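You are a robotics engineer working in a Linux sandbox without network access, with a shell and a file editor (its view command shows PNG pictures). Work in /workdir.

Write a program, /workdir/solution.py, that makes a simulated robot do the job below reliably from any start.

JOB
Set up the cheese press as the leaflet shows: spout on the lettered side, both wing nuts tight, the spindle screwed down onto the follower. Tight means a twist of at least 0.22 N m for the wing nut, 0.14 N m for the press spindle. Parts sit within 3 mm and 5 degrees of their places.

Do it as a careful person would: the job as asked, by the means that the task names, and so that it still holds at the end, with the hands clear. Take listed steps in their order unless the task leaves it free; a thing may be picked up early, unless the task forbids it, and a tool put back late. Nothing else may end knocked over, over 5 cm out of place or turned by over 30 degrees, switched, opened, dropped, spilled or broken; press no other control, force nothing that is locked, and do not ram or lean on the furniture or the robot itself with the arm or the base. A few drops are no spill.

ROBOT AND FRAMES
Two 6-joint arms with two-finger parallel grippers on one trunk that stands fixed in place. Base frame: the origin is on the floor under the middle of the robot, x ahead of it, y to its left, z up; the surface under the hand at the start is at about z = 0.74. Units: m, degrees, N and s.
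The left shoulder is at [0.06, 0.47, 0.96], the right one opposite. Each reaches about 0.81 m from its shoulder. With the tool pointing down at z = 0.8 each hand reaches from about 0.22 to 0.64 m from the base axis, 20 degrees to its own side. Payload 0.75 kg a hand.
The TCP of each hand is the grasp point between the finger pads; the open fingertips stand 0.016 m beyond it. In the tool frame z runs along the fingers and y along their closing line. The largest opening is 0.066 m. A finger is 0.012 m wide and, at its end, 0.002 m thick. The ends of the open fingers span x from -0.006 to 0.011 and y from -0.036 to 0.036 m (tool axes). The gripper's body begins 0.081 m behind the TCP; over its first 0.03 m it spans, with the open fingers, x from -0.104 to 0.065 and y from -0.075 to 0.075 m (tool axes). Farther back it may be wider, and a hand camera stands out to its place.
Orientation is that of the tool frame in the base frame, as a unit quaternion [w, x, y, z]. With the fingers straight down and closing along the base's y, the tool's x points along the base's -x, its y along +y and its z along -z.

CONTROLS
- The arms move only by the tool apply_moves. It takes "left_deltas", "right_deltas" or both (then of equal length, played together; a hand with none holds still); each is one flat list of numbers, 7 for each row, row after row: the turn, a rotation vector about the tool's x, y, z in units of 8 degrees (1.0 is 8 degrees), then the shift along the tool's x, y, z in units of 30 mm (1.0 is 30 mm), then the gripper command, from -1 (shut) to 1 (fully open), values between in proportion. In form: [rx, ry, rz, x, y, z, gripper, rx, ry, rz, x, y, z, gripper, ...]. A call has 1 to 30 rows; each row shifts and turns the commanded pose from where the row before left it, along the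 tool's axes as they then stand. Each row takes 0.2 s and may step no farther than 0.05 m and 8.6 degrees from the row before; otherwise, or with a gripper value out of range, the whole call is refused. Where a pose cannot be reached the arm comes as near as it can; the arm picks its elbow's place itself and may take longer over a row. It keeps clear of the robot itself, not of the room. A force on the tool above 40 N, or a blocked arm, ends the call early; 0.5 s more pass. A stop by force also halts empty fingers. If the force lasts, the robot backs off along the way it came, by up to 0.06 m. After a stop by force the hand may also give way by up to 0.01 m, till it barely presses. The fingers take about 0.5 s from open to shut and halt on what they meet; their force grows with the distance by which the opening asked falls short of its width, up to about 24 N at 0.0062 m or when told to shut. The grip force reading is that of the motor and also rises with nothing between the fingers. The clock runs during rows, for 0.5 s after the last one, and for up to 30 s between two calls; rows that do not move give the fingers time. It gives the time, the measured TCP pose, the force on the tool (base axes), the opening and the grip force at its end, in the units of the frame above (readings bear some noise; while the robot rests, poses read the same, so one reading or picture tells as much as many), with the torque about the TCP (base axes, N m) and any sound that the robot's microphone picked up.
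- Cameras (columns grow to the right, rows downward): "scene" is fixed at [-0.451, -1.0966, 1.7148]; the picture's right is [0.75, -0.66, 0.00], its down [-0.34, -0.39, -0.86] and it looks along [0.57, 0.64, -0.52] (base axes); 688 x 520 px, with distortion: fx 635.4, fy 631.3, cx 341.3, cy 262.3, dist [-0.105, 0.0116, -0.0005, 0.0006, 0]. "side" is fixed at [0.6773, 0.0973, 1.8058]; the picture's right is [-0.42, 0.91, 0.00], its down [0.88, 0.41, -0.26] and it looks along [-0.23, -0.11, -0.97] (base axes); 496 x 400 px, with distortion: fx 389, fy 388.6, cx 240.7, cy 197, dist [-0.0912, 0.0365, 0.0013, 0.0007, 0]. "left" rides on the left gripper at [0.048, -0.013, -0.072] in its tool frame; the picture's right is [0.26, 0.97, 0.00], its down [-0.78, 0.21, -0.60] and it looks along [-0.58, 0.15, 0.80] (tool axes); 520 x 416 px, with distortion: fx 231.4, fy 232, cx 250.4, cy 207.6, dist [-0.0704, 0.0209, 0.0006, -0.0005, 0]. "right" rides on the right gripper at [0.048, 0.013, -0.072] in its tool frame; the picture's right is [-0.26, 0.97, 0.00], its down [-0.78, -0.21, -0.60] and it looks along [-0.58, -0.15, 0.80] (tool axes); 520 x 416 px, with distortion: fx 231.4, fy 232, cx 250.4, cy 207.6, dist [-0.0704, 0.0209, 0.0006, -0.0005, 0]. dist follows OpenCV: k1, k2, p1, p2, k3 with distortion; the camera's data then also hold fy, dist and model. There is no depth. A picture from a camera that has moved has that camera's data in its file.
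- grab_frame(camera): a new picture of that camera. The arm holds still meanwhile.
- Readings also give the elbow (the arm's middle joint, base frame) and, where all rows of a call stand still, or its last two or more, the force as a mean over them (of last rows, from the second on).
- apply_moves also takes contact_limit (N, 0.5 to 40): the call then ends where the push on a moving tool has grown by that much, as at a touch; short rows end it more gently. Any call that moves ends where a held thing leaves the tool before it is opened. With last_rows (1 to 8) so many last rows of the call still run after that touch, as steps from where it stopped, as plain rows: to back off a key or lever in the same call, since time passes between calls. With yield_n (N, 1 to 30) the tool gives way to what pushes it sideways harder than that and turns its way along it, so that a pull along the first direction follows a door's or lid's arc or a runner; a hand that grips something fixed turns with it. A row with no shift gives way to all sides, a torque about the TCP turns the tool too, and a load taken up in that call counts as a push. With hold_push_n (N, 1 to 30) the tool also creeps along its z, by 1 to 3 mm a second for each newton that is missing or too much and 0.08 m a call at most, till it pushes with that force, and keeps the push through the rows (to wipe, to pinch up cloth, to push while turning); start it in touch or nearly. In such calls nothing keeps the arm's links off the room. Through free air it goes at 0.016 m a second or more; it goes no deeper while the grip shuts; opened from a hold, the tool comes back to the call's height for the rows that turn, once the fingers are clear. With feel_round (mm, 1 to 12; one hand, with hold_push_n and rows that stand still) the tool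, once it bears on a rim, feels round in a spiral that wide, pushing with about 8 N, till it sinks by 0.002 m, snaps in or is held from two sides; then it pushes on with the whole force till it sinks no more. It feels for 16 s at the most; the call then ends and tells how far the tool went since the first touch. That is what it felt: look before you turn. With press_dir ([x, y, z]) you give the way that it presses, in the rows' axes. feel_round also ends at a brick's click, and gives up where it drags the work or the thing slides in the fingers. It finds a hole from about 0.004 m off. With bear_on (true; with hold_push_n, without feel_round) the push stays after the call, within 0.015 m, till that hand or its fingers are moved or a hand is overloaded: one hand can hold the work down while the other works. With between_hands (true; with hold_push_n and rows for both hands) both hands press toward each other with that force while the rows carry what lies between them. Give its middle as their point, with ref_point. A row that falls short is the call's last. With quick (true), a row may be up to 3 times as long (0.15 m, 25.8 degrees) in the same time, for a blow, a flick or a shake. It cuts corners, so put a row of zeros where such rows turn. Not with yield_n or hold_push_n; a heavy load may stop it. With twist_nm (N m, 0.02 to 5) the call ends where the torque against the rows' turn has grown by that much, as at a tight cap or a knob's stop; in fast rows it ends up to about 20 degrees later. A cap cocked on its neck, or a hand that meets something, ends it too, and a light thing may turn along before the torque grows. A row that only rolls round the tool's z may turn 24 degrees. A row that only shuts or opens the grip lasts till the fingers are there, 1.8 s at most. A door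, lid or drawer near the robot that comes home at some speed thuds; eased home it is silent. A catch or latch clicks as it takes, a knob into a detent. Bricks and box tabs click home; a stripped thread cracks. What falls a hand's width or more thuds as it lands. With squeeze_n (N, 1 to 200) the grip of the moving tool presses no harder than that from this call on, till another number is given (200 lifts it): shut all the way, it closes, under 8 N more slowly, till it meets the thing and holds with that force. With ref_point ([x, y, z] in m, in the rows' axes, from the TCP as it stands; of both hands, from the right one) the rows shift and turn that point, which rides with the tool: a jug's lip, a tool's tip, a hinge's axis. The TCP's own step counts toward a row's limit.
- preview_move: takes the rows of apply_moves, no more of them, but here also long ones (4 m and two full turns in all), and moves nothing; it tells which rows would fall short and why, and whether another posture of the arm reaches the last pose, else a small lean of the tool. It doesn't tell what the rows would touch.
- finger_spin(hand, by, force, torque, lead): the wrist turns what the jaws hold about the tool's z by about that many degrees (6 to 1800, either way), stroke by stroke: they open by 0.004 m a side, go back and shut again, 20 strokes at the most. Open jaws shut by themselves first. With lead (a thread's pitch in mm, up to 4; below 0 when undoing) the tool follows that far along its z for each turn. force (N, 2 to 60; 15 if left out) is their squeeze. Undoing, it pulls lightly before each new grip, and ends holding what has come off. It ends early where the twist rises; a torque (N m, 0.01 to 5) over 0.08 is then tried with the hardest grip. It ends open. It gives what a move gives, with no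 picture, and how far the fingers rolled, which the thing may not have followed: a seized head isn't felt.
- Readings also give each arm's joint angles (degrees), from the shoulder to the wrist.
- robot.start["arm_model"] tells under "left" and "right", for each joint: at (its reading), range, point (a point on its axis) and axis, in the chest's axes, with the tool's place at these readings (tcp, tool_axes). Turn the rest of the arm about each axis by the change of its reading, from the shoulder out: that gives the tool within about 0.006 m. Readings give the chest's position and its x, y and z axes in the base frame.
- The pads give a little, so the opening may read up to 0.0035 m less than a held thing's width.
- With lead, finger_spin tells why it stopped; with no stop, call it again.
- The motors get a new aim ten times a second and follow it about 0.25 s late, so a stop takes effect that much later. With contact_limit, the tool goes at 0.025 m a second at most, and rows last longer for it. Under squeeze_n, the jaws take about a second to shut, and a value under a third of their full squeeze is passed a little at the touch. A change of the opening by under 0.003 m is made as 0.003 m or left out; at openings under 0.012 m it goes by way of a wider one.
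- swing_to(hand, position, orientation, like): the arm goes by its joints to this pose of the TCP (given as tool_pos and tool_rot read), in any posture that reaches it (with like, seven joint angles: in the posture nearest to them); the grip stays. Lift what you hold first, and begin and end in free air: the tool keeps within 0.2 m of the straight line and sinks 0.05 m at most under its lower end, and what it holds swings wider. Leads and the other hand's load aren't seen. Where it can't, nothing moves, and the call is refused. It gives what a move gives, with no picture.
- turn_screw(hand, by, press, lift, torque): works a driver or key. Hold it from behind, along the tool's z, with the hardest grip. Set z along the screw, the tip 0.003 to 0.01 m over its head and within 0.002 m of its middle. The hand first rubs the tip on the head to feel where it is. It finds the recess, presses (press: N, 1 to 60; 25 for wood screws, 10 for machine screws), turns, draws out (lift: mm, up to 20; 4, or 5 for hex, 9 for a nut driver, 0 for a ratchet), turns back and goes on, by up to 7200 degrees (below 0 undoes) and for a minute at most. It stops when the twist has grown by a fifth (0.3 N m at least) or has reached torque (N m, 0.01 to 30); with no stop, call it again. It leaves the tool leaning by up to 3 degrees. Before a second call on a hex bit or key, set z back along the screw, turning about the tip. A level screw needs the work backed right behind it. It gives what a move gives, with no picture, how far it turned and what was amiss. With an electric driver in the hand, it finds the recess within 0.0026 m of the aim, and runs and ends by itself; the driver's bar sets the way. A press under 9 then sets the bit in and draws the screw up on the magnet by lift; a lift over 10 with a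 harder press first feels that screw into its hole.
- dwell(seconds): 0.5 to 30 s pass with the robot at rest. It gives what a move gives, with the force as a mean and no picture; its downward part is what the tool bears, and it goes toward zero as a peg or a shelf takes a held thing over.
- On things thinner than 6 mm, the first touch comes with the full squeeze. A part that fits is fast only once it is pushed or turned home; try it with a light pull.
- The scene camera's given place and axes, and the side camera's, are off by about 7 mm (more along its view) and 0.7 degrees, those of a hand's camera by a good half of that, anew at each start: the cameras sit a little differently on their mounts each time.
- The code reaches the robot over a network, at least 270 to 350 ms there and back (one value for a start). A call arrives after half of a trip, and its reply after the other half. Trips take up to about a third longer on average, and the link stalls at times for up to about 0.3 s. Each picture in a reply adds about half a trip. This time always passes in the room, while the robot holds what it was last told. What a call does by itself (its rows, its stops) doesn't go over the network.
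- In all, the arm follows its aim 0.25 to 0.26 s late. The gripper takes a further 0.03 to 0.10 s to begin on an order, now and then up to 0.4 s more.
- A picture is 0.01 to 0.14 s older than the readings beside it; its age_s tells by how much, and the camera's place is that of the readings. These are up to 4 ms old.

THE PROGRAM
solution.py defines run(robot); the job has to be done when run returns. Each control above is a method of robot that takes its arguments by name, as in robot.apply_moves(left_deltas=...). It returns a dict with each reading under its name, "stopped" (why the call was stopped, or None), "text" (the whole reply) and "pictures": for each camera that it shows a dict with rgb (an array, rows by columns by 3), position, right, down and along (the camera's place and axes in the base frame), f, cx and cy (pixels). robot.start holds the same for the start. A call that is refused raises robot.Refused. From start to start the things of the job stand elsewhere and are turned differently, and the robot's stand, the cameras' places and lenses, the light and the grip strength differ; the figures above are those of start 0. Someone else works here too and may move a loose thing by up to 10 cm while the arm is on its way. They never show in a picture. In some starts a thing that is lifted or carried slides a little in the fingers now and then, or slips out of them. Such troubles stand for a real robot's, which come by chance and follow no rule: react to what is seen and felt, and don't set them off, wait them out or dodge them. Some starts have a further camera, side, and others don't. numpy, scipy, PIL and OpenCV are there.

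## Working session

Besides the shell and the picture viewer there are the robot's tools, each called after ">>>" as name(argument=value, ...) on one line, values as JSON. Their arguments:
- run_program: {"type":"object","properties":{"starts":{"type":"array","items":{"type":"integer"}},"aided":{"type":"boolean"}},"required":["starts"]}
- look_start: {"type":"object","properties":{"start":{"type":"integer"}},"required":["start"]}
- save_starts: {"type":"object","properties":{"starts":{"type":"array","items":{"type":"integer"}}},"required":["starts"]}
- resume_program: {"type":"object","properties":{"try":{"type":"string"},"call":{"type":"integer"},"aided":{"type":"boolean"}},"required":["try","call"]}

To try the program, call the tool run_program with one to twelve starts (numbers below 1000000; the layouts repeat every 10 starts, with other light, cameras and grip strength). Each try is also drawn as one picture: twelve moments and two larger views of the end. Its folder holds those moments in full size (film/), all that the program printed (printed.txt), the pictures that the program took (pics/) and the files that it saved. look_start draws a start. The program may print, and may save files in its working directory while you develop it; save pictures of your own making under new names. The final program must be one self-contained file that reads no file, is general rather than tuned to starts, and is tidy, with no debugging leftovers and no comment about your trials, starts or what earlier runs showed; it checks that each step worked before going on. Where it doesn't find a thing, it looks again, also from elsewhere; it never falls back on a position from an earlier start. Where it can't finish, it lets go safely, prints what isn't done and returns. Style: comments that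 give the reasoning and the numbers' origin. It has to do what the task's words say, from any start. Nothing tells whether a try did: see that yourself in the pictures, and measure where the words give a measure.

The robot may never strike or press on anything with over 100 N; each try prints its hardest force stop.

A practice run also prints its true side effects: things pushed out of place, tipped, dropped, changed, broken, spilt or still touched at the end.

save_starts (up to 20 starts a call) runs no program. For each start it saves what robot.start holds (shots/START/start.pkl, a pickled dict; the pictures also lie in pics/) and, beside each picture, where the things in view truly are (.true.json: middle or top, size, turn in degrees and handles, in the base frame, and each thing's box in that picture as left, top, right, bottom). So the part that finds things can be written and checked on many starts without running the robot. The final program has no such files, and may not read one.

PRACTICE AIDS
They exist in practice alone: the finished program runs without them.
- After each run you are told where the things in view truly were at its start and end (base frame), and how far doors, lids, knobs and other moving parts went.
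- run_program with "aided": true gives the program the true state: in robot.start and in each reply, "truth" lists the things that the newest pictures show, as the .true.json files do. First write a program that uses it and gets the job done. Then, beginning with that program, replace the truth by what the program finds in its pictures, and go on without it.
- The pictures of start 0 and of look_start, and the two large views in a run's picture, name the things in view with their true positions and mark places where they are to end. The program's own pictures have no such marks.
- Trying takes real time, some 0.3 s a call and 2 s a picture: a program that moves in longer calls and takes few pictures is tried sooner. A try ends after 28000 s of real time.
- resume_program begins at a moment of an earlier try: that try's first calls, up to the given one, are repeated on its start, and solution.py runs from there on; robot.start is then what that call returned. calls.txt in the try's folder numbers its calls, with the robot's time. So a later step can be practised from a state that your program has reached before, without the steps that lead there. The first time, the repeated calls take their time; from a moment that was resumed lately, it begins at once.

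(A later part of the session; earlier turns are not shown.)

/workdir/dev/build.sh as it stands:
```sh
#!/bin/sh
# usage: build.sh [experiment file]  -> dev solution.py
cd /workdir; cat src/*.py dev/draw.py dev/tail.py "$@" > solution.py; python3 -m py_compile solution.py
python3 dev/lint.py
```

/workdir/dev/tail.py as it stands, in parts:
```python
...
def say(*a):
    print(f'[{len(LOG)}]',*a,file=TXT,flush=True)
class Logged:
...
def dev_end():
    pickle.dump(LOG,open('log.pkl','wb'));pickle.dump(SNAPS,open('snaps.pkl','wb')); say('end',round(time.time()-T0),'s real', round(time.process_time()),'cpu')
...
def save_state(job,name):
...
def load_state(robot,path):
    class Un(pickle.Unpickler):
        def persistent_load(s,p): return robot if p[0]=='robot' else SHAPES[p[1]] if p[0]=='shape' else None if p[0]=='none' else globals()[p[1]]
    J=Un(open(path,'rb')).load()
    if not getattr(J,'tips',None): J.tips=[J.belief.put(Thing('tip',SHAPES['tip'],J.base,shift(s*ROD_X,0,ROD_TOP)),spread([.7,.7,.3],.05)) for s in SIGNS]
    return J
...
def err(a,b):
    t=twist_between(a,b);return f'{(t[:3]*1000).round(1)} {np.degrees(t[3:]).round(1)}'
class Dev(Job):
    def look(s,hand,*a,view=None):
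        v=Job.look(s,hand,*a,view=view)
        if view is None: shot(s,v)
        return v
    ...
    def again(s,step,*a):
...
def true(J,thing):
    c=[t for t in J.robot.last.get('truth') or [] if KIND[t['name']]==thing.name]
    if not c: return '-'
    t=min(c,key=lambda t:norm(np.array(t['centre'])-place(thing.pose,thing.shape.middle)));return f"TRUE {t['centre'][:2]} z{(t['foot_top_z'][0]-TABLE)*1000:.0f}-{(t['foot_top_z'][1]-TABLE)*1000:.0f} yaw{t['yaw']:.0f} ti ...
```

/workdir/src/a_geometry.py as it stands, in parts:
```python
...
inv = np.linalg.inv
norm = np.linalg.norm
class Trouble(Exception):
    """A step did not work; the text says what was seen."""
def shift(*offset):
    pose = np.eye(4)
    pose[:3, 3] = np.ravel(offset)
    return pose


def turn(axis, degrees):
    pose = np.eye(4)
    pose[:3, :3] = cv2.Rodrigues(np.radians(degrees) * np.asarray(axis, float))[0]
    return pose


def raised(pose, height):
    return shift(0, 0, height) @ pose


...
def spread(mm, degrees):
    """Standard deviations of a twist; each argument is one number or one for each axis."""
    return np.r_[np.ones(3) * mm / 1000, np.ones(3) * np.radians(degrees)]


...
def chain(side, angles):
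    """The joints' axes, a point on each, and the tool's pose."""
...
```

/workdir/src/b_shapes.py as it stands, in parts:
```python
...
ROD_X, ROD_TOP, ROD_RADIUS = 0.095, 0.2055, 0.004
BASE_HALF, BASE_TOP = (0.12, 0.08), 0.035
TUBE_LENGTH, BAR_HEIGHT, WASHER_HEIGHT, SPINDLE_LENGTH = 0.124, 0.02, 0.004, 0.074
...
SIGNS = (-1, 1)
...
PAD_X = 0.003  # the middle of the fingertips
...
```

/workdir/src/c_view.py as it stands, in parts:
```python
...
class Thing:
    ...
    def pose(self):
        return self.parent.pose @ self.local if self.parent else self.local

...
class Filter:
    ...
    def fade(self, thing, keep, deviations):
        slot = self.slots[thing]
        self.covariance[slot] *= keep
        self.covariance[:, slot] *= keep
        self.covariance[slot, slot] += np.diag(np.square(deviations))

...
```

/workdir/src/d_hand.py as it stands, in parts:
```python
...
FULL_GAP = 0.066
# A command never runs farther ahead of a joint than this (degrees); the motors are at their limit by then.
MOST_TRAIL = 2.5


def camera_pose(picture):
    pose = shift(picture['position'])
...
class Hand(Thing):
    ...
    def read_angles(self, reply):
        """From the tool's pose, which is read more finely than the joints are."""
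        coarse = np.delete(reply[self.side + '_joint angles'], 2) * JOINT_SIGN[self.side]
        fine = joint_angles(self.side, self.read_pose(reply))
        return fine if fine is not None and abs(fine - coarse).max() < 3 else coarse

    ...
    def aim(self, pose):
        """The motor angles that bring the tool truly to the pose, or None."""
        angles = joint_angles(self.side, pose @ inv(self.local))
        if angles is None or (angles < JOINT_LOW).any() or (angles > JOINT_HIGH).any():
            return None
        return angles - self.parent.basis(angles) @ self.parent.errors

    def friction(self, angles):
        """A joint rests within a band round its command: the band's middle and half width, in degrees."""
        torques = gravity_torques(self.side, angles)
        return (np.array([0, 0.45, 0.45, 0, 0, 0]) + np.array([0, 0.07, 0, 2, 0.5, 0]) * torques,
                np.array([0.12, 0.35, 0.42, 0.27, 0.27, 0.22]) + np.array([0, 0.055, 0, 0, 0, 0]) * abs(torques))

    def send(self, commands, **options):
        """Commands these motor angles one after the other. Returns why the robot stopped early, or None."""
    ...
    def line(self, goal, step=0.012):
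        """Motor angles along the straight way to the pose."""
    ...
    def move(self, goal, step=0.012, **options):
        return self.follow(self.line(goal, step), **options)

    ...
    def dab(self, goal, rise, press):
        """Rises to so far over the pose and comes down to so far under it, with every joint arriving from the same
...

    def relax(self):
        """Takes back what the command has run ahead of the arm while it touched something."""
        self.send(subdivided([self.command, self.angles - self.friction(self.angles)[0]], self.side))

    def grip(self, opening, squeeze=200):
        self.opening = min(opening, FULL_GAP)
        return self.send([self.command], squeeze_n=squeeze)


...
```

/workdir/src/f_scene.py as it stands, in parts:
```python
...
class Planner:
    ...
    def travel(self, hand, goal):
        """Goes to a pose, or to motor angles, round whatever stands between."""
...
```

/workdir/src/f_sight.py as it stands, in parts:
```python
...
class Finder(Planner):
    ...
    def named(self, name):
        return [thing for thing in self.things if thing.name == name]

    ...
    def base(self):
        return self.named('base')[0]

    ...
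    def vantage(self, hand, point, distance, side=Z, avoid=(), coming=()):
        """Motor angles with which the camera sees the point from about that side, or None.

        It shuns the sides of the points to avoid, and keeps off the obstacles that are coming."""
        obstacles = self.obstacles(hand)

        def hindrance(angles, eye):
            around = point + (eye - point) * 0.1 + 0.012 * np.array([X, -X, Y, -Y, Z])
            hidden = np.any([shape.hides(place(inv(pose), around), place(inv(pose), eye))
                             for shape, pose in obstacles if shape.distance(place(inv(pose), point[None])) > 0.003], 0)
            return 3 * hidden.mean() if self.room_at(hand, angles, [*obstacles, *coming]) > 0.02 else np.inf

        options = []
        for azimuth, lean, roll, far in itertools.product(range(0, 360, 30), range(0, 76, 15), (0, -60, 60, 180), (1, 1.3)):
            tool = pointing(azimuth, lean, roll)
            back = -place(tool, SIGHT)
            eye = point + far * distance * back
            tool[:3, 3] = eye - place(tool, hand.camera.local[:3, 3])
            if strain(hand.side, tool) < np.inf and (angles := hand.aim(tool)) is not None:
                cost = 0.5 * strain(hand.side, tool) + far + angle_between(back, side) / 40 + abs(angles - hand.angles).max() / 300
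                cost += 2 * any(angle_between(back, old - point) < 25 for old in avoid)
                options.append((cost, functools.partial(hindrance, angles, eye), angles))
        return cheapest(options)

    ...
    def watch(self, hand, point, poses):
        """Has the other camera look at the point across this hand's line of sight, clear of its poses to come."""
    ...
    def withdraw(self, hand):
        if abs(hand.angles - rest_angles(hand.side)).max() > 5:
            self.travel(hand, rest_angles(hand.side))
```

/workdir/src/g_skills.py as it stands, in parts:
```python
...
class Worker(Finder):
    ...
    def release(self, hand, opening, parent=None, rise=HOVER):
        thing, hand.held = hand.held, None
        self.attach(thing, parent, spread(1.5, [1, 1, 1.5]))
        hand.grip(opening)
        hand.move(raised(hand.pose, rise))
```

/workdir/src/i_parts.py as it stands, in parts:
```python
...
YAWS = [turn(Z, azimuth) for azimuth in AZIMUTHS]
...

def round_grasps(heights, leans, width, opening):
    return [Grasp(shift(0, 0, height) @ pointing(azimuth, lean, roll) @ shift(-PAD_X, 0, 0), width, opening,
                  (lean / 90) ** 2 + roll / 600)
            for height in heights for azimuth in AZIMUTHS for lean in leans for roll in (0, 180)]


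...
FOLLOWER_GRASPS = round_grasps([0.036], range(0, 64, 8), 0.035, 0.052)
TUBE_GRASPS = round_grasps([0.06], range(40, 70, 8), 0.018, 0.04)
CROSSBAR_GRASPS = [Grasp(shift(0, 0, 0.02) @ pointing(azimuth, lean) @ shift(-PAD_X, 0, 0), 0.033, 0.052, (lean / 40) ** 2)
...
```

```bash
cd /workdir; python3 - <<'E'
s=open('src/d_hand.py').read()
s=s.replace('''MOST_TRAIL = 2.5
''','''MOST_TRAIL = 2.5
# Degrees that each joint gives for each N m, from the readings while the hand pushes on something fixed.
GIVE = np.array([0.75, 0.2, 0.24, 0.74, 1.5, 5.5])
''')
s=s.replace('''    def relax(self):''','''    def levers(self):
        """The torque on each joint for each N that pushes the tool up."""
        axes, pivots, tool = chain(self.side, self.angles)
        return np.cross(axes, tool[:3, 3] - pivots)[:, 2]

    def loaded(self, angles, force):
        """The command with which the arm sinks to these angles against that force, without wandering sideways."""
        middle, half = self.friction(angles)
        sinking = np.clip((self.aim(raised(self.pose, -0.002)) - self.aim(self.pose)) / 0.06, -1, 1)
        return angles - middle + sinking * half - GIVE * self.levers() * force

    def press(self, goal, most, slack=0.0):
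        """Pushes straight down to the pose with up to so many N and returns the height that is left.

        Within the slack of the goal, a stall is taken for the end."""
        stiffness = 1 / np.radians(GIVE @ self.levers() ** 2)
        force, drift = 0, np.zeros(3)
        for _ in range(80):
            height = self.pose[2, 3] - goal[2, 3]
            # A step that is not followed adds 6 N.
            step = min(6 / stiffness, height + slack + 0.001)
            angles = self.line(shift(-drift) @ raised(goal, height - step))[-1]
            stopped = self.send(np.linspace(self.command, self.loaded(angles, force), 4)[1:])
            error = (self.pose - goal)[:3, 3]
            missed = step - (height - error[2])
            force, drift = max(0, force + 0.7 * stiffness * missed), np.clip(drift + 0.5 * error, -0.006, 0.006) * [1, 1, 0]
            say('  press', (error * 1000).round(1), round(force, 1), self.force, self.gap)
            if stopped or force > most or error[2] < -slack + 0.0005 or error[2] < slack and missed > 0.8 * step:
                break
        return error[2]

    def relax(self):''')
open('src/d_hand.py','w').write(s)
s=open('src/i_parts.py').read()
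s=s.replace("TUBE_GRASPS = round_grasps([0.06], range(40, 70, 8), 0.018, 0.04)","TUBE_GRASPS = round_grasps([0.113], range(0, 20, 4), 0.0185, 0.04)")
s=s.replace("(lean / 90) ** 2 + roll / 600)\n            for height","(lean / easy) ** 2 + roll / 600)\n            for height").replace("def round_grasps(heights, leans, width, opening):","def round_grasps(heights, leans, width, opening, easy=90):")
s=s.replace("range(0, 20, 4), 0.0185, 0.04)","range(0, 20, 4), 0.0185, 0.04, 20)")
open('src/i_parts.py','w').write(s)
E
cat > dev/e9.py <<'E'
def tube(J,thing,k):
    hand,left=J.right,J.left;entry=ROD_TOP-BASE_TOP;tip=J.tips[k]
    grasp,seat=J.again(J.fetch,hand,thing,TUBE_GRASPS,[shift(SIGNS[k]*ROD_X,0,BASE_TOP)@y for y in YAWS],entry+.015)
    def spot(): return tip.pose@shift(0,0,-ROD_TOP)@shift(0,0,BASE_TOP)@shift(-seat[:3,3])@seat
    goal=lambda h,a=0: raised(spot(),h)@turn(Z,a)@inv(thing.local)
    def report(tag): say(tag,err(spot(),thing.pose),hand.force,hand.gap,true(J,thing))
    J.travel(hand,goal(entry+.02));J.look(hand,thing)
    J.watch(hand,tip.pose[:3,3],[goal(h) for h in (0,.06,.12)]);J.look(left,thing);report('hover')
    hand.move(goal(entry+.012));J.look(hand,thing);J.look(left,thing);off=np.zeros(3)
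    for peck in range(10):
        hand.dab(shift(off)@goal(entry),.01,.002);J.look(left,thing);J.look(hand,thing);report('peck')
        e=(thing.pose-spot())[:3,3]*[1,1,0]
        if norm(e)<.0013:
            hand.press(goal(entry-.018),10);J.look(left,thing);report('pressed')
            if (thing.pose-spot())[2,3]<entry-.0045: break
            hand.relax()
        off-=.8*e
    else: raise Trouble('not on')
    hand.relax();J.release(hand,.034,J.base,rise=.034);hand.grip(.012);J.look(left,thing);J.look(hand,thing);report('free')
    R=raised(spot(),0)@grasp.local;R[:3,3]=0
    tipoff=shift(-PAD_X,0,-.0162)
    top=thing.pose@shift(0,0,TUBE_LENGTH)
    hand.dab(shift(top[:3,3])@R@tipoff,.008,.002);J.look(hand,thing);report('touch')
    for h in (.135,.11,.06,0):
        hand.press(shift((spot()@shift(0,0,TUBE_LENGTH+h))[:3,3])@R@tipoff,30,.003 if h==0 else 0);report('pushed')
        J.belief.fade(thing,1,spread([1,1,3],1));thing.local=inv(J.base.pose)@shift(0,0,(hand.pose@inv(tipoff))[2,3]-TUBE_LENGTH-spot()[2,3])@spot();J.look(left,thing);report('seen')
    hand.relax();hand.move(raised(hand.pose,.06));hand.grip(FULL_GAP);J.look(hand,thing)
    say('seated',err(seat,thing.local),true(J,thing));J.withdraw(left)
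def run(robot):
    robot=Logged(robot);J=resumed(robot,'near')
    T=sorted(J.named('tube'),key=lambda t:t.pose[1,3])
    for t,k in ((T[0],1),(T[1],0)):
        try: tube(J,t,k)
        except Exception: say(traceback.format_exc());break
    save_state(J,'tubes')
    dev_end()
E
cat >> dev/tail.py <<'E'
def resumed(robot,name):
    import glob
    if not robot.start: return load_state(robot,os.environ.get('STATE') or sorted(glob.glob(f'/workdir/runs/*_start20/{name}.state'))[-1])
    best=None
    for f in sorted(glob.glob(f'/workdir/runs/*/{name}.state'))[::-1]:
        try: J=load_state(robot,f)
        except Exception: continue
        d=max(abs(h.angles-h.read_angles(robot.start)).max() for h in J.hands)
        if best is None or d<best[0]-.02: best=(d,f,J)
    say('state',best[:2]);return best[2]
E
sh dev/build.sh dev/e9.py; timeout 500 python3 dev/off.py 100000 | cut -c1-150 | awk 'NR<12 || /Trace|Error|Trouble|TAKE|File|seated/'
```

```text
[0] TAKE tube right lean 8 [18.7736 40.5034 66.4876 -0.2708 63.8545 22.0699]
[6] took 0.0185 [-0.  0. -0.] [ 0. -0.  0.]
[8] Traceback (most recent call last):
  File "solution.py", line 1859, in run
  File "solution.py", line 1834, in tube
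  File "solution.py", line 1320, in watch
Trouble: the left camera gets no view of the work

[8] CHECKPOINT tubes call 8
[8] end 3 s real 4 cpu
```

```bash
cd /workdir; sed -i 's/(0, -60, 60, 180), (1, 1.3))/(0, -60, 60, 180), (1, 1.3, 1.7))/' src/f_sight.py; sed -i 's/range(0, 20, 4), 0.0185, 0.04, 20)/range(0, 20, 4), 0.0185, 0.04, 14)/' src/i_parts.py; sh dev/build.sh dev/e9.py; timeout 500 python3 dev/off.py 100000 | cut -c1-150 | awk 'NR<12 || /Trace|Error|Trouble|TAKE|File|seated/'; STATE=/workdir/runs/013_start25/near.state timeout 500 python3 dev/off.py 100000 | cut -c1-150 | awk '/Trace|Error|Trouble|TAKE|File|seated/'
```

```text
[0] TAKE tube right lean 4 [18.3342 43.4416 60.8122  1.1267 70.3972 21.0328]
[6] took 0.0185 [-0. -0. -0.] [ 0. -0.  0.]
[10] hover [ -0.   -0.1 190.5] [-0. -0.  0.] [0 0 0] 0.0185 -
[12] peck [ -1.7   0.2 162.4] [-0.4  0.7  0.2] [0 0 0] 0.0185 -
[13] peck [  0.2  -0.5 162.4] [-0.4  0.7  0.1] [0 0 0] 0.0185 -
[14]   press [-0.3 -0.3  1.1] 0 [0 0 0] 0.0185
[15]   press [-0.1 -0.1 -5.2] 0 [0 0 0] 0.0185
[15] pressed [ -0.7  -0.7 147.4] [-0.3  0.3  0. ] [0 0 0] 0.0185 -
[19] free [ -0.7  -0.7 147.4] [-0.3  0.3  0. ] [0 0 0] 0.0185 -
[20] touch [ -0.7  -0.7 147.4] [-0.3  0.3  0. ] [0 0 0] 0.0185 -
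[21]   press [-0.4 -0.4  4.2] 0 [0 0 0] 0.0185
[38] seated [ 0.   0.  -8.1] [-0.  0.  0.] -
[40] TAKE tube right lean 8 [24.8051 46.4687 55.3983  1.7691 68.5878  9.1006]
[80] seated [  0.    0.  -10.8] [ 0. -0. -0.] -
[0] Traceback (most recent call last):
  File "solution.py", line 1859, in run
  File "solution.py", line 1829, in tube
  File "solution.py", line 1803, in again
  File "solution.py", line 1580, in fetch
Trouble: no grasp for the tube
```

```bash
cd /workdir; sed -i 's/range(0, 20, 4), 0.0185, 0.04, 14)/range(0, 36, 4), 0.0185, 0.04, 14)/' src/i_parts.py; sh dev/build.sh dev/e9.py; for s in 21 25 26 27 28 29; do echo $s; STATE=/workdir/runs/013_start$s/near.state timeout 500 python3 dev/off.py 100000 | cut -c1-150 | awk '/Error|Trouble|TAKE/'; done
```

```text
21
[0] TAKE tube right lean 12 [ 14.0837  39.0251  69.5071   4.7643  59.8191 -15.5432]
[41] TAKE tube right lean 8 [21.3948 48.716  51.1244  1.7632 72.3424 -0.5642]
25
[0] TAKE tube right lean 28 [ 11.816   32.0814  86.4784  28.0825  54.2081 -80.6141]
[35] TAKE tube right lean 4 [27.11   44.9064 58.5955 -3.1454 73.1124 -6.0868]
26
[0] TAKE tube right lean 32 [ 10.4697  29.4065  92.3003  40.4214  53.3603 -92.1441]
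[34] TAKE tube right lean 4 [28.2893 39.7914 67.5179  1.8057 69.7777  0.3726]
27
[0] TAKE tube right lean 8 [22.6224 45.6461 56.7961  3.049  69.8447 -5.8511]
[37] TAKE tube right lean 24 [28.458  41.4985 67.3742  4.5158 47.4767 -6.3498]
28
[0] TAKE tube right lean 20 [ 16.6079  37.4498  73.8807  10.0987  50.5826 -28.4477]
[39] TAKE tube right lean 8 [25.8063 51.1979 46.3525 -0.6923 73.9064 -1.5402]
29
[0] TAKE tube right lean 8 [19.5411 45.7412 56.6752 -0.6067 68.4076  5.1376]
[39] TAKE tube right lean 24 [ 24.3442  40.2337  69.909    6.3929  45.3232 -13.2978]
```

>>> resume_program(try="013_start20", call=553, aided=true)

```text
start 20: the program ran to its end; ended at 1384 s after 182 calls; force stops 0; side effects: none; picture: runs/019_start20/film.png
truly, at the start (base frame, m): cheese press base middle [0.55, 0.002, 0.843], turned -94.0 degrees; whey tray middle [0.504, 0.221, 0.75], turned -88.0 degrees; cheese mold middle [0.46, 0.389, 0.782], turned 69.0 degrees; wooden follower middle [0.605, 0.375, 0.762], turned -88.0 degrees; crossbar middle [0.355, 0.015, 0.75], turned 49.0 degrees; pillar tube middle [0.585, -0.22, 0.812], turned -90.0 degrees; press washer middle [0.473, -0.22, 0.762], turned -90.0 degrees; pillar tube middle [0.585, -0.29, 0.812], turned -90.0 degrees; press washer middle [0.473, -0.29, 0.762], turned -90.0 degrees; wing nut middle [0.663, -0.318, 0.749], turned -20.0 degrees; wing nut middle [0.4, -0.378, 0.749], turned 153.0 degrees; press spindle middle [0.639, -0.195, 0.772], turned -65.0 degrees; press parts board middle [0.53, -0.3, 0.762], turned -90.0 degrees
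truly, at the end (base frame, m): cheese press base middle [0.337, -0.129, 0.843], turned -103.0 degrees; whey tray middle [0.317, -0.122, 0.785], turned -103.0 degrees; cheese mold middle [0.337, -0.129, 0.821], turned 53.0 degrees; wooden follower middle [0.338, -0.128, 0.859], turned 60.0 degrees; crossbar middle [0.534, -0.532, 0.75], turned 0.0 degrees; pillar tube middle [0.359, -0.036, 0.837], turned -45.0 degrees; press washer middle [0.473, -0.22, 0.762], turned -90.0 degrees; pillar tube middle [0.315, -0.221, 0.837], turned -32.0 degrees; press washer middle [0.473, -0.29, 0.762], turned -90.0 degrees; wing nut middle [0.663, -0.318, 0.749], turned -20.0 degrees; wing nut middle [0.4, -0.378, 0.749], turned 153.0 degrees; press spindle middle [0.669, -0.203, 0.754], turned -47.0 degrees; press parts board middle [0.53, -0.3, 0.762], turned -90.0 degrees
```

>>> resume_program(try="013_start27", call=493, aided=true)

```text
start 27: the program ran to its end; ended at 1175 s after 103 calls; force stops 0; side effects: cp pillar0 is still touched; picture: runs/020_start27/film.png
truly, at the start (base frame, m): cheese press base middle [0.538, 0.017, 0.843], turned -84.0 degrees; whey tray middle [0.442, 0.289, 0.75], turned -100.0 degrees; cheese mold middle [0.449, 0.437, 0.782], turned 172.0 degrees; wooden follower middle [0.614, 0.288, 0.762], turned -39.0 degrees; crossbar middle [0.306, -0.015, 0.75], turned 138.0 degrees; pillar tube middle [0.585, -0.17, 0.812], turned -90.0 degrees; press washer middle [0.473, -0.17, 0.762], turned -90.0 degrees; pillar tube middle [0.585, -0.24, 0.812], turned -90.0 degrees; press washer middle [0.473, -0.24, 0.762], turned -90.0 degrees; wing nut middle [0.599, -0.394, 0.749], turned 134.0 degrees; wing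 nut middle [0.404, -0.328, 0.749], turned 95.0 degrees; press spindle middle [0.502, -0.388, 0.762], turned 106.0 degrees; press parts board middle [0.53, -0.25, 0.762], turned -90.0 degrees
truly, at the end (base frame, m): cheese press base middle [0.322, -0.037, 0.843], turned -92.0 degrees; whey tray middle [0.3, -0.035, 0.785], turned -92.0 degrees; cheese mold middle [0.323, -0.036, 0.821], turned 153.0 degrees; wooden follower middle [0.324, -0.035, 0.859], turned 149.0 degrees; crossbar middle [0.497, -0.557, 0.75], turned 0.0 degrees; pillar tube middle [0.584, -0.171, 0.847], turned -88.0 degrees; press washer middle [0.473, -0.17, 0.762], turned -90.0 degrees; pillar tube middle [0.318, -0.132, 0.837], turned -48.0 degrees; press washer middle [0.473, -0.24, 0.762], turned -90.0 degrees; wing nut middle [0.599, -0.394, 0.749], turned 134.0 degrees; wing nut middle [0.404, -0.328, 0.749], turned 95.0 degrees; press spindle middle [0.502, -0.388, 0.762], turned 106.0 degrees; press parts board middle [0.53, -0.25, 0.762], turned -90.0 degrees; cheese press leaflet middle [0.829, 0.122, 0.873], turned -84.0 degrees
```

```bash
cd /workdir; for r in runs/019* runs/020*; do stat -c '%n %w %y' $r/dev.txt;  grep -v look $r/dev.txt | cut -c1-175 | sed 's/  */ /g' | head -90; done
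```

```text
runs/019_start20/dev.txt 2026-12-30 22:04:44.972246740 +0000 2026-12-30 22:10:56.466175270 +0000
[0] state (np.float64(0.45258827628367726), '/workdir/runs/013_start20/near.state')
[0] TAKE tube right lean 4 [18.3342 43.4416 60.8122 1.1267 70.3972 21.0328]
[8] took 0.0192 [0.5 0. 0.6] [ 0. -0. 0.]
[15] hover [ -0.1 1.3 191.4] [ 0.4 -0.3 -0.1] [-1. 0.4 -0.5] 0.0192 TRUE [0.314, -0.22] z228-352 yaw-30 tilt0
[21] peck [ 0.6 -0.1 166.8] [-0.8 -0.8 2.1] [-0.1 0.5 6.5] 0.0192 TRUE [0.315, -0.22] z202-327 yaw-30 tilt1
[22] press [-0.3 2. 11.6] 2.1 [2.9 3.4 9. ] 0.0192
[23] press [-0.3 1.5 9.7] 4.7 [ 3.6 4.3 11.2] 0.0192
[24] press [-1.2 0.2 5.8] 5.9 [ 0.5 1.3 10.5] 0.0192
[25] press [-1.4 -0.4 1.1] 6.4 [ 1.4 3.3 12.5] 0.0192
[26] press [-1.6 -0.6 -1.1] 6.3 [-0.5 -1. 8.5] 0.0192
[27] pressed [ -1. 0.3 151.5] [ 0.3 -0.1 0.8] [-0.5 -1. 8.5] 0.0192 TRUE [0.315, -0.222] z186-311 yaw-32 tilt1
[33] free [ 0.2 -0.1 151.3] [ 0.8 -0.3 0.9] [-2.1 -1.4 -0.5] 0.0122 TRUE [0.315, -0.222] z186-311 yaw-32 tilt1
[35] touch [ 0.2 -0.1 151.1] [ 0.9 -0.3 0.9] [3.9 2.9 7.4] 0.0122 TRUE [0.315, -0.222] z186-311 yaw-32 tilt1
[36] press [-0.4 -0.4 17.2] 4.2 [-1.5 -1.8 9. ] 0.0122
[37] press [ 0. 0.4 14.8] 6.5 [-0.3 -1.2 8.8] 0.0122
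[38] press [-0.7 -0.6 10.5] 7.4 [ 1.9 1.4 12.4] 0.0122
[39] press [-0.4 -0.3 5.8] 7.8 [ 0.5 0.8 11.2] 0.0122
[40] press [-0.4 -0.2 0.8] 8.1 [ 0.9 0.5 12. ] 0.0122
[41] press [-0.1 0.3 -2.2] 7.2 [-0.7 -1.1 10.2] 0.0122
[41] pushed [ 0.2 -0.1 151.1] [ 0.9 -0.3 0.9] [-0.7 -1.1 10.2] 0.0122 TRUE [0.315, -0.222] z167-291 yaw-32 tilt0
[42] seen [ 0.2 0.4 132. ] [ 0.6 0.3 -0. ] [-0.7 -1.1 10.2] 0.0122 TRUE [0.315, -0.222] z167-291 yaw-32 tilt0
[43] press [ 1.3 2.2 20.8] 2.6 [ 2.5 2.3 12.3] 0.0122
[44] press [ 0.2 0.8 17.9] 4.5 [ 2. 1. 11.2] 0.0122
[45] press [-0.8 0. 12.8] 4.7 [ 0.8 1.4 10.3] 0.0122
[46] press [-1. -0.6 8.6] 5.6 [ 1.9 0.9 11. ] 0.0122
[47] press [-0.4 -0. 4.4] 6.5 [ 0.4 -0.1 11.6] 0.0122
[48] press [-0.4 -0.3 -1.5] 6.1 [-0.7 0.1 12.3] 0.0122
[48] pushed [ 0.2 0.4 132. ] [ 0.6 0.3 -0. ] [-0.7 0.1 12.3] 0.0122 TRUE [0.315, -0.222] z143-267 yaw-32 tilt1
[49] seen [ 0.5 0.3 107.2] [ 1.2 0.2 -0. ] [-0.7 0.1 12.3] 0.0122 TRUE [0.315, -0.222] z142-267 yaw-32 tilt1
[50] press [ 1. 2.1 46.3] 2.4 [ 0.6 0.8 10.9] 0.0122
[51] press [-0.2 0.8 41.8] 3.0 [ 2.1 1. 11.6] 0.0122
[52] press [-0.3 0.5 37.4] 3.8 [ 0.8 0.6 11.5] 0.0122
[53] press [ 0.1 0.8 32.7] 4.2 [ 1.8 -0.5 11.8] 0.0122
[54] press [-0.5 0.1 27.1] 4.0 [ 0.4 0.4 11.1] 0.0122
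[55] press [-0.1 0.1 22.4] 4.4 [-0.1 0.3 11.7] 0.0122
[56] press [-0.4 -0. 17.9] 5.1 [ 0.5 -0.2 11.1] 0.0122
[57] press [-0.2 -0.1 12.2] 4.7 [ 0.1 0.6 11.3] 0.0122
[58] press [ 0. -0.1 6.4] 4.3 [ 0.6 0.7 12. ] 0.0122
[59] press [0.2 0.1 0.6] 3.9 [ 0.1 -0.2 12.2] 0.0122
[60] press [ 0.3 0.4 -1.2] 3.7 [-0.3 -0.8 11.1] 0.0122
[60] pushed [ 0.5 0.3 107.2] [ 1.2 0.2 -0. ] [-0.3 -0.8 11.1] 0.0122 TRUE [0.315, -0.222] z93-217 yaw-32 tilt0
[61] seen [ 0.6 0.2 57.5] [ 0.9 0.3 -0. ] [-0.3 -0.8 11.1] 0.0122 TRUE [0.315, -0.222] z93-217 yaw-32 tilt0
[62] press [ 0.6 1.7 56.4] 2.2 [-2.3 -2.9 12.4] 0.0122
[63] press [ 0.7 1.9 51.7] 2.6 [ 0.1 -1.1 12.2] 0.0122
[64] press [-0.2 0.6 47.2] 3.2 [ 1.3 0.8 11.7] 0.0122
[65] press [ 0. 0.9 42.7] 3.6 [ 0.7 0.4 10.8] 0.0122
[66] press [-0.3 0.6 38.2] 4.2 [ 0.7 1.4 11.9] 0.0122
[67] press [-0.1 0.4 33.2] 4.3 [ 0. 1.8 11.3] 0.0122
[68] press [-0.2 0.4 28.3] 4.5 [-0.3 1.7 11.1] 0.0122
[69] press [-0.4 0.7 22.9] 4.3 [ 1.2 2.2 13.1] 0.0122
[70] press [-0.2 0.6 18.1] 4.5 [ 1.1 1.7 13. ] 0.0122
[71] press [-0.4 0.6 13.7] 5.1 [-0.2 2.1 12. ] 0.0122
[72] press [-0.3 0.6 9.3] 5.7 [ 0.3 2.2 11.6] 0.0122
[73] press [-0.5 0.4 4.3] 5.9 [ 0.4 2.7 13.3] 0.0122
[74] press [-0.1 0.6 1. ] 7.4 [-0.4 1.8 19.5] 0.0122
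[75] press [0.3 0.7 0.9] 11.4 [-2.2 -0.7 28. ] 0.0125
[75] pushed [ 0.6 0.2 57.5] [ 0.9 0.3 -0. ] [-2.2 -0.7 28. ] 0.0125 TRUE [0.315, -0.221] z35-160 yaw-32 tilt0
[76] seen [ 0.9 -0. -0.4] [ 0.6 0.3 -0. ] [-2.2 -0.7 28. ] 0.0125 TRUE [0.315, -0.221] z35-160 yaw-32 tilt0
[80] seated [-0.7 -0.1 0.1] [-0.3 0.5 0. ] TRUE [0.316, -0.221] z35-160 yaw-32 tilt0
[82] TAKE tube right lean 12 [24.7639 43.0247 62.2875 1.8303 61.0135 6.6531]
[95] took 0.0187 [ 2. -0. 1.9] [ 0. 0. -0.]
[101] hover [ -1. 1.9 192.9] [0.3 0. 0.4] [3.4 4.4 2.5] 0.0187 TRUE [0.358, -0.036] z227-352 yaw-52 tilt0
[107] peck [ 2. -1.2 171.4] [ 0.3 -0.4 0. ] [7.6 8.4 5. ] 0.0187 TRUE [0.361, -0.039] z205-330 yaw-52 tilt0
[110] peck [ -0.4 -0.1 171.5] [ 0.2 -0.3 0.3] [7.2 8.9 6.6] 0.0187 TRUE [0.358, -0.038] z205-330 yaw-50 tilt0
[111] press [-1.7 0.7 19.3] 4.3 [ 3.6 7.5 10.6] 0.0185
[112] press [-2.3 -2.3 19.1] 8.4 [-4.7 -6.1 0.5] 0.0187
[113] press [-2.1 -2.5 19. ] 12.6 [ 1.2 1.7 13.3] 0.0185
[114] pressed [ -1.1 -1.3 171.4] [ 0.5 -0.3 0.1] [ 1.2 1.7 13.3] 0.0185 TRUE [0.358, -0.039] z205-330 yaw-48 tilt1
[118] peck [ 0.9 1.6 169.4] [ 1.4 -0.4 0. ] [ 7.2 10.8 4.5] 0.0185 TRUE [0.359, -0.037] z204-329 yaw-48 tilt1
[121] peck [ -0.8 -1.6 171.6] [ 0.1 -0.3 0.3] [5.9 8. 5.8] 0.0185 TRUE [0.357, -0.039] z205-330 yaw-47 tilt0
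[124] peck [ -2.4 0.4 171.3] [ 0.1 -0. 0.3] [6.7 9.9 6.6] 0.0185 TRUE [0.356, -0.037] z205-330 yaw-48 tilt0
[127] peck [ 2.9 -1.3 171.6] [ 0.1 -0.2 -0.2] [ 6.1 10.2 5.7] 0.0185 TRUE [0.361, -0.039] z205-330 yaw-48 tilt0
[130] peck [ -0.2 0.3 169.8] [-0. -0.2 0.1] [5.6 9.8 4.9] 0.0185 TRUE [0.359, -0.037] z204-328 yaw-48 tilt0
[131] press [-1.9 0.8 15.3] 3.3 [5.5 7.4 9. ] 0.0185
[132] press [-1.9 0.3 14.3] 7.0 [2. 5.2 7.5] 0.0185
[133] press [-2. -0.3 12.6] 10.4 [ 2.5 4.6 10.9] 0.0185
[134] pressed [ -0.9 0.8 165.2] [ 0.6 -0.5 0.2] [ 2.5 4.6 10.9] 0.0185 TRUE [0.358, -0.038] z199-324 yaw-47 tilt1
[140] free [ 0. 0.4 164.7] [ 1.2 -0.7 0.2] [6.3 8.4 6.1] 0.0125 TRUE [0.358, -0.038] z199-324 yaw-47 tilt1
[142] touch [ -0.1 0.5 164.6] [ 1.3 -0.5 0.2] [7. 9.1 7.9] 0.0125 TRUE [0.358, -0.039] z198-324 yaw-47 tilt2
[143] press [ 0.2 -3.9 33.2] 4.4 [-1.4 -1.7 0.4] 0.0125
[144] press [ 0.1 -4. 32.9] 8.4 [-5.1 -7.2 1.2] 0.0125
[145] press [-0.5 -2.6 32.5] 12.4 [-2.8 -5.2 7. ] 0.0125
[146] press [ 0.1 -1.2 28.5] 14.8 [-3.6 -6.3 7.1] 0.0125
[147] press [ 0.3 -0.5 22. ] 16.0 [ 1.5 3.3 14.3] 0.0125
[148] press [ 0.2 -0.5 8.3] 13.9 [ 4.2 5.3 13.2] 0.0125
[149] press [ 0.3 -0.1 -1.2] 13.7 [ 4.1 5.9 13.3] 0.0125
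[149] pushed [ -0.1 0.5 164.6] [ 1.3 -0.5 0.2] [ 4.1 5.9 13.3] 0.0125 TRUE [0.358, -0.037] z165-290 yaw-47 tilt1
[150] seen [ 0.4 -0. 131.4] [ 1. 0.2 -0. ] [ 4.1 5.9 13.3] 0.0125 TRUE [0.358, -0.037] z165-290 yaw-47 tilt1
[151] press [ 0.1 -0.5 23.8] 4.2 [4.2 6.5 7.7] 0.0125
[152] press [ 0. -0.6 23.8] 8.4 [3.4 5.7 9.2] 0.0125
runs/020_start27/dev.txt 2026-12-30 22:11:42.956262017 +0000 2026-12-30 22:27:32.632296727 +0000
[0] state (np.float64(0.2833421339963422), '/workdir/runs/013_start27/near.state')
[0] TAKE tube right lean 8 [22.6224 45.6461 56.7961 3.049 69.8447 -5.8511]
[15] took 0.0192 [2. 0. 1.2] [-0. 0. -0.]
[21] hover [ -1.9 -1.1 189. ] [-0. -0. 0.3] [ 0.7 -1.3 0. ] 0.0192 TRUE [0.317, -0.132] z224-348 yaw-48 tilt0
[27] peck [ 1.8 4.6 170.9] [ 0.7 -0.2 -0.1] [4.5 5.7 4.2] 0.0192 TRUE [0.321, -0.127] z205-330 yaw-48 tilt0
[30] peck [ -0.9 0.5 169.5] [0.6 0.1 0.1] [4.8 6.6 3. ] 0.0192 TRUE [0.319, -0.131] z204-329 yaw-48 tilt1
[31] press [-0.7 0.2 16. ] 3.5 [-1.3 -1. 5.5] 0.0192
[32] press [-0.2 0.6 13.9] 6.4 [1.3 1.1 8.8] 0.0192
[33] press [-0.2 0.4 11.2] 8.9 [ 1.5 2.9 13. ] 0.0192
[34] press [-0.7 0.4 7.5] 10.8 [ 1.9 2.2 13.5] 0.0192
[35] pressed [ -0.3 1.7 159.9] [ 0.7 -0.2 -0. ] [ 1.9 2.2 13.5] 0.0192 TRUE [0.319, -0.13] z194-320 yaw-47 tilt2
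[41] free [ -0.2 0.7 159.9] [-0.6 -0. -0.1] [-1.2 -1.4 -2.4] 0.012 TRUE [0.319, -0.13] z194-320 yaw-47 tilt2
[43] touch [ -0.3 0.7 159.9] [-0.7 -0. -0.1] [6. 6.1 3.8] 0.012 TRUE [0.319, -0.13] z194-320 yaw-47 tilt2
[44] press [-0.2 2.5 25.6] 4.1 [2.6 3.6 5.1] 0.012
[45] press [-0.9 1. 25.3] 8.2 [ 3.8 4. 10. ] 0.012
[46] press [-1.4 -1.3 25. ] 12.1 [0.1 0.2 9.8] 0.012
[47] press [-1.3 -2.7 22.1] 14.5 [ 0.7 1.9 13.3] 0.012
[48] press [-0.1 -1.7 17.2] 15.7 [-0.6 -1.2 11.4] 0.012
[49] press [ 0.1 -1.3 10.7] 15.7 [ 0.9 1.9 14. ] 0.012
[50] press [ 1. -0.2 3.9] 15.6 [ 2.3 1.1 14.2] 0.012
[51] press [ 0.8 -1.1 -1.6] 15.2 [ 1.6 1.8 12.8] 0.012
[51] pushed [ -0.3 0.7 159.9] [-0.7 -0. -0.1] [ 1.6 1.8 12.8] 0.012 TRUE [0.319, -0.132] z167-292 yaw-47 tilt1
[52] seen [ 11.1 -7. 134.1] [-0.6 0.9 0.1] [ 1.6 1.8 12.8] 0.012 TRUE [0.319, -0.132] z167-292 yaw-47 tilt1
[53] press [ 1.8 0.9 22.2] 3.4 [2.9 4. 9. ] 0.012
[54] press [ 0.2 -0.2 22. ] 7.5 [ 3.7 2.1 12.5] 0.012
[55] press [-0.1 -1.3 19.4] 10.0 [ 2.8 2.1 13.5] 0.012
[56] press [-0.1 -0.8 16.3] 12.2 [ 0. -1.5 10.8] 0.012
[57] press [-0.5 -1.9 10.9] 12.9 [ 1.5 0.6 13.5] 0.012
[58] press [-0.1 -0.9 5.2] 13.5 [ 1.5 0.9 13.7] 0.012
[59] press [-0.1 -0.7 -1.8] 12.9 [ 1.9 0.9 13.7] 0.012
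[59] pushed [ 11.1 -7. 134.1] [-0.6 0.9 0.1] [ 1.9 0.9 13.7] 0.012 TRUE [0.318, -0.132] z142-267 yaw-47 tilt0
[60] seen [ -0. -0. 108.2] [-0. -0. -0.] [ 1.9 0.9 13.7] 0.012 TRUE [0.318, -0.132] z142-267 yaw-47 tilt0
[61] press [ 1. 0.9 47.4] 3.7 [ 1.2 1.2 11.2] 0.012
[62] press [ 1. 0.7 47.4] 7.9 [ 0.9 0.9 12.3] 0.012
[63] press [-0.4 -1.5 42.6] 9.0 [ 0.1 -0.4 10. ] 0.012
[64] press [-0.5 -1.3 38. ] 10.2 [ 1.2 1.8 12.9] 0.012
[65] press [-0.2 -0.9 31.8] 10.4 [ 1.6 0.7 13.7] 0.012
[66] press [ 0.6 -0.2 24.9] 10.1 [ 1.2 1.2 13. ] 0.012
[67] press [ 0.5 0.2 18. ] 9.9 [ 2.1 0.2 13.6] 0.012
[68] press [ 0.3 -0.3 12.1] 10.2 [ 1.5 0.5 13.8] 0.012
[69] press [-0.2 -0.5 6. ] 10.5 [ 2. 0.8 13. ] 0.012
[70] press [ 0.1 -0.5 -1.1] 10.1 [ 1.3 1. 13. ] 0.012
[70] pushed [ -0. -0. 108.2] [-0. -0. -0.] [ 1.3 1. 13. ] 0.012 TRUE [0.318, -0.132] z93-217 yaw-47 tilt0
[71] seen [ 1.2 -0.8 58.3] [ 1.8 0.6 -0.1] [ 1.3 1. 13. ] 0.012 TRUE [0.318, -0.132] z92-217 yaw-47 tilt0
[72] press [ 0.3 0.4 57.7] 3.4 [-2.4 -1.8 12. ] 0.012
[73] press [ 1.1 0.7 55.8] 6.4 [-0.9 -2.1 14.3] 0.012
[74] press [ 0.7 0. 52.3] 8.2 [ 1.3 0.7 13.3] 0.012
[75] press [ 0.8 -0.1 47.4] 9.2 [ 0.4 -0.6 12.4] 0.012
[76] press [ 0. -0.4 42.5] 10.2 [ 1.3 2.3 13.4] 0.012
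[77] press [ 0.5 -0.6 36.7] 10.7 [ 3.3 2.6 13.5] 0.012
[78] press [ 0. -0.6 31.7] 11.5 [ 1.3 2.3 13.2] 0.012
[79] press [ 0.1 -0.3 25.3] 11.6 [ 2.5 1.9 14.3] 0.012
[80] press [ 0.1 -0.3 18.9] 11.6 [ 3.4 3.5 13.3] 0.012
[81] press [-0. -0.1 12.4] 11.5 [ 3.6 2.6 13.9] 0.012
[82] press [-0.1 -0.2 5.9] 11.4 [ 3.3 2.9 13.3] 0.012
[83] press [ 0.3 -0. 1.3] 12.6 [ 1.7 1.9 18.6] 0.012
[84] press [0.7 0.5 1.2] 16.1 [ 0.4 0.9 24.2] 0.012
[84] pushed [ 1.2 -0.8 58.3] [ 1.8 0.6 -0.1] [ 0.4 0.9 24.2] 0.012 TRUE [0.318, -0.132] z35-160 yaw-48 tilt0
[85] seen [-0.3 -0.4 -0.6] [0.5 1. 0. ] [ 0.4 0.9 24.2] 0.012 TRUE [0.318, -0.132] z35-159 yaw-48 tilt0
[89] seated [-0. -0.3 0.8] [-0.1 0.2 -0.1] TRUE [0.318, -0.132] z35-159 yaw-48 tilt0
[90] TAKE tube right lean 24 [29.2876 41.4179 67.4548 0.3342 47.3572 3.203 ]
[101] took 0.0188 [-2.5 0. 1.4] [ 0. 0. -0.]
[103] Traceback (most recent call last):
 File "solution.py", line 1859, in run
 try: tube(J,t,k)
 ~~~~^^^^^^^
 File "solution.py", line 1833, in tube
 ~~~~~~~~^^^^^^^^^^^^^^^^^^^^^^
 File "solution.py", line 1129, in travel
 raise Trouble(f'no free way for the {hand.side} hand')
<run_path>.Trouble: no free way for the right hand

[103] CHECKPOINT tubes call 103
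[103] end 950 s real 15 cpu
```

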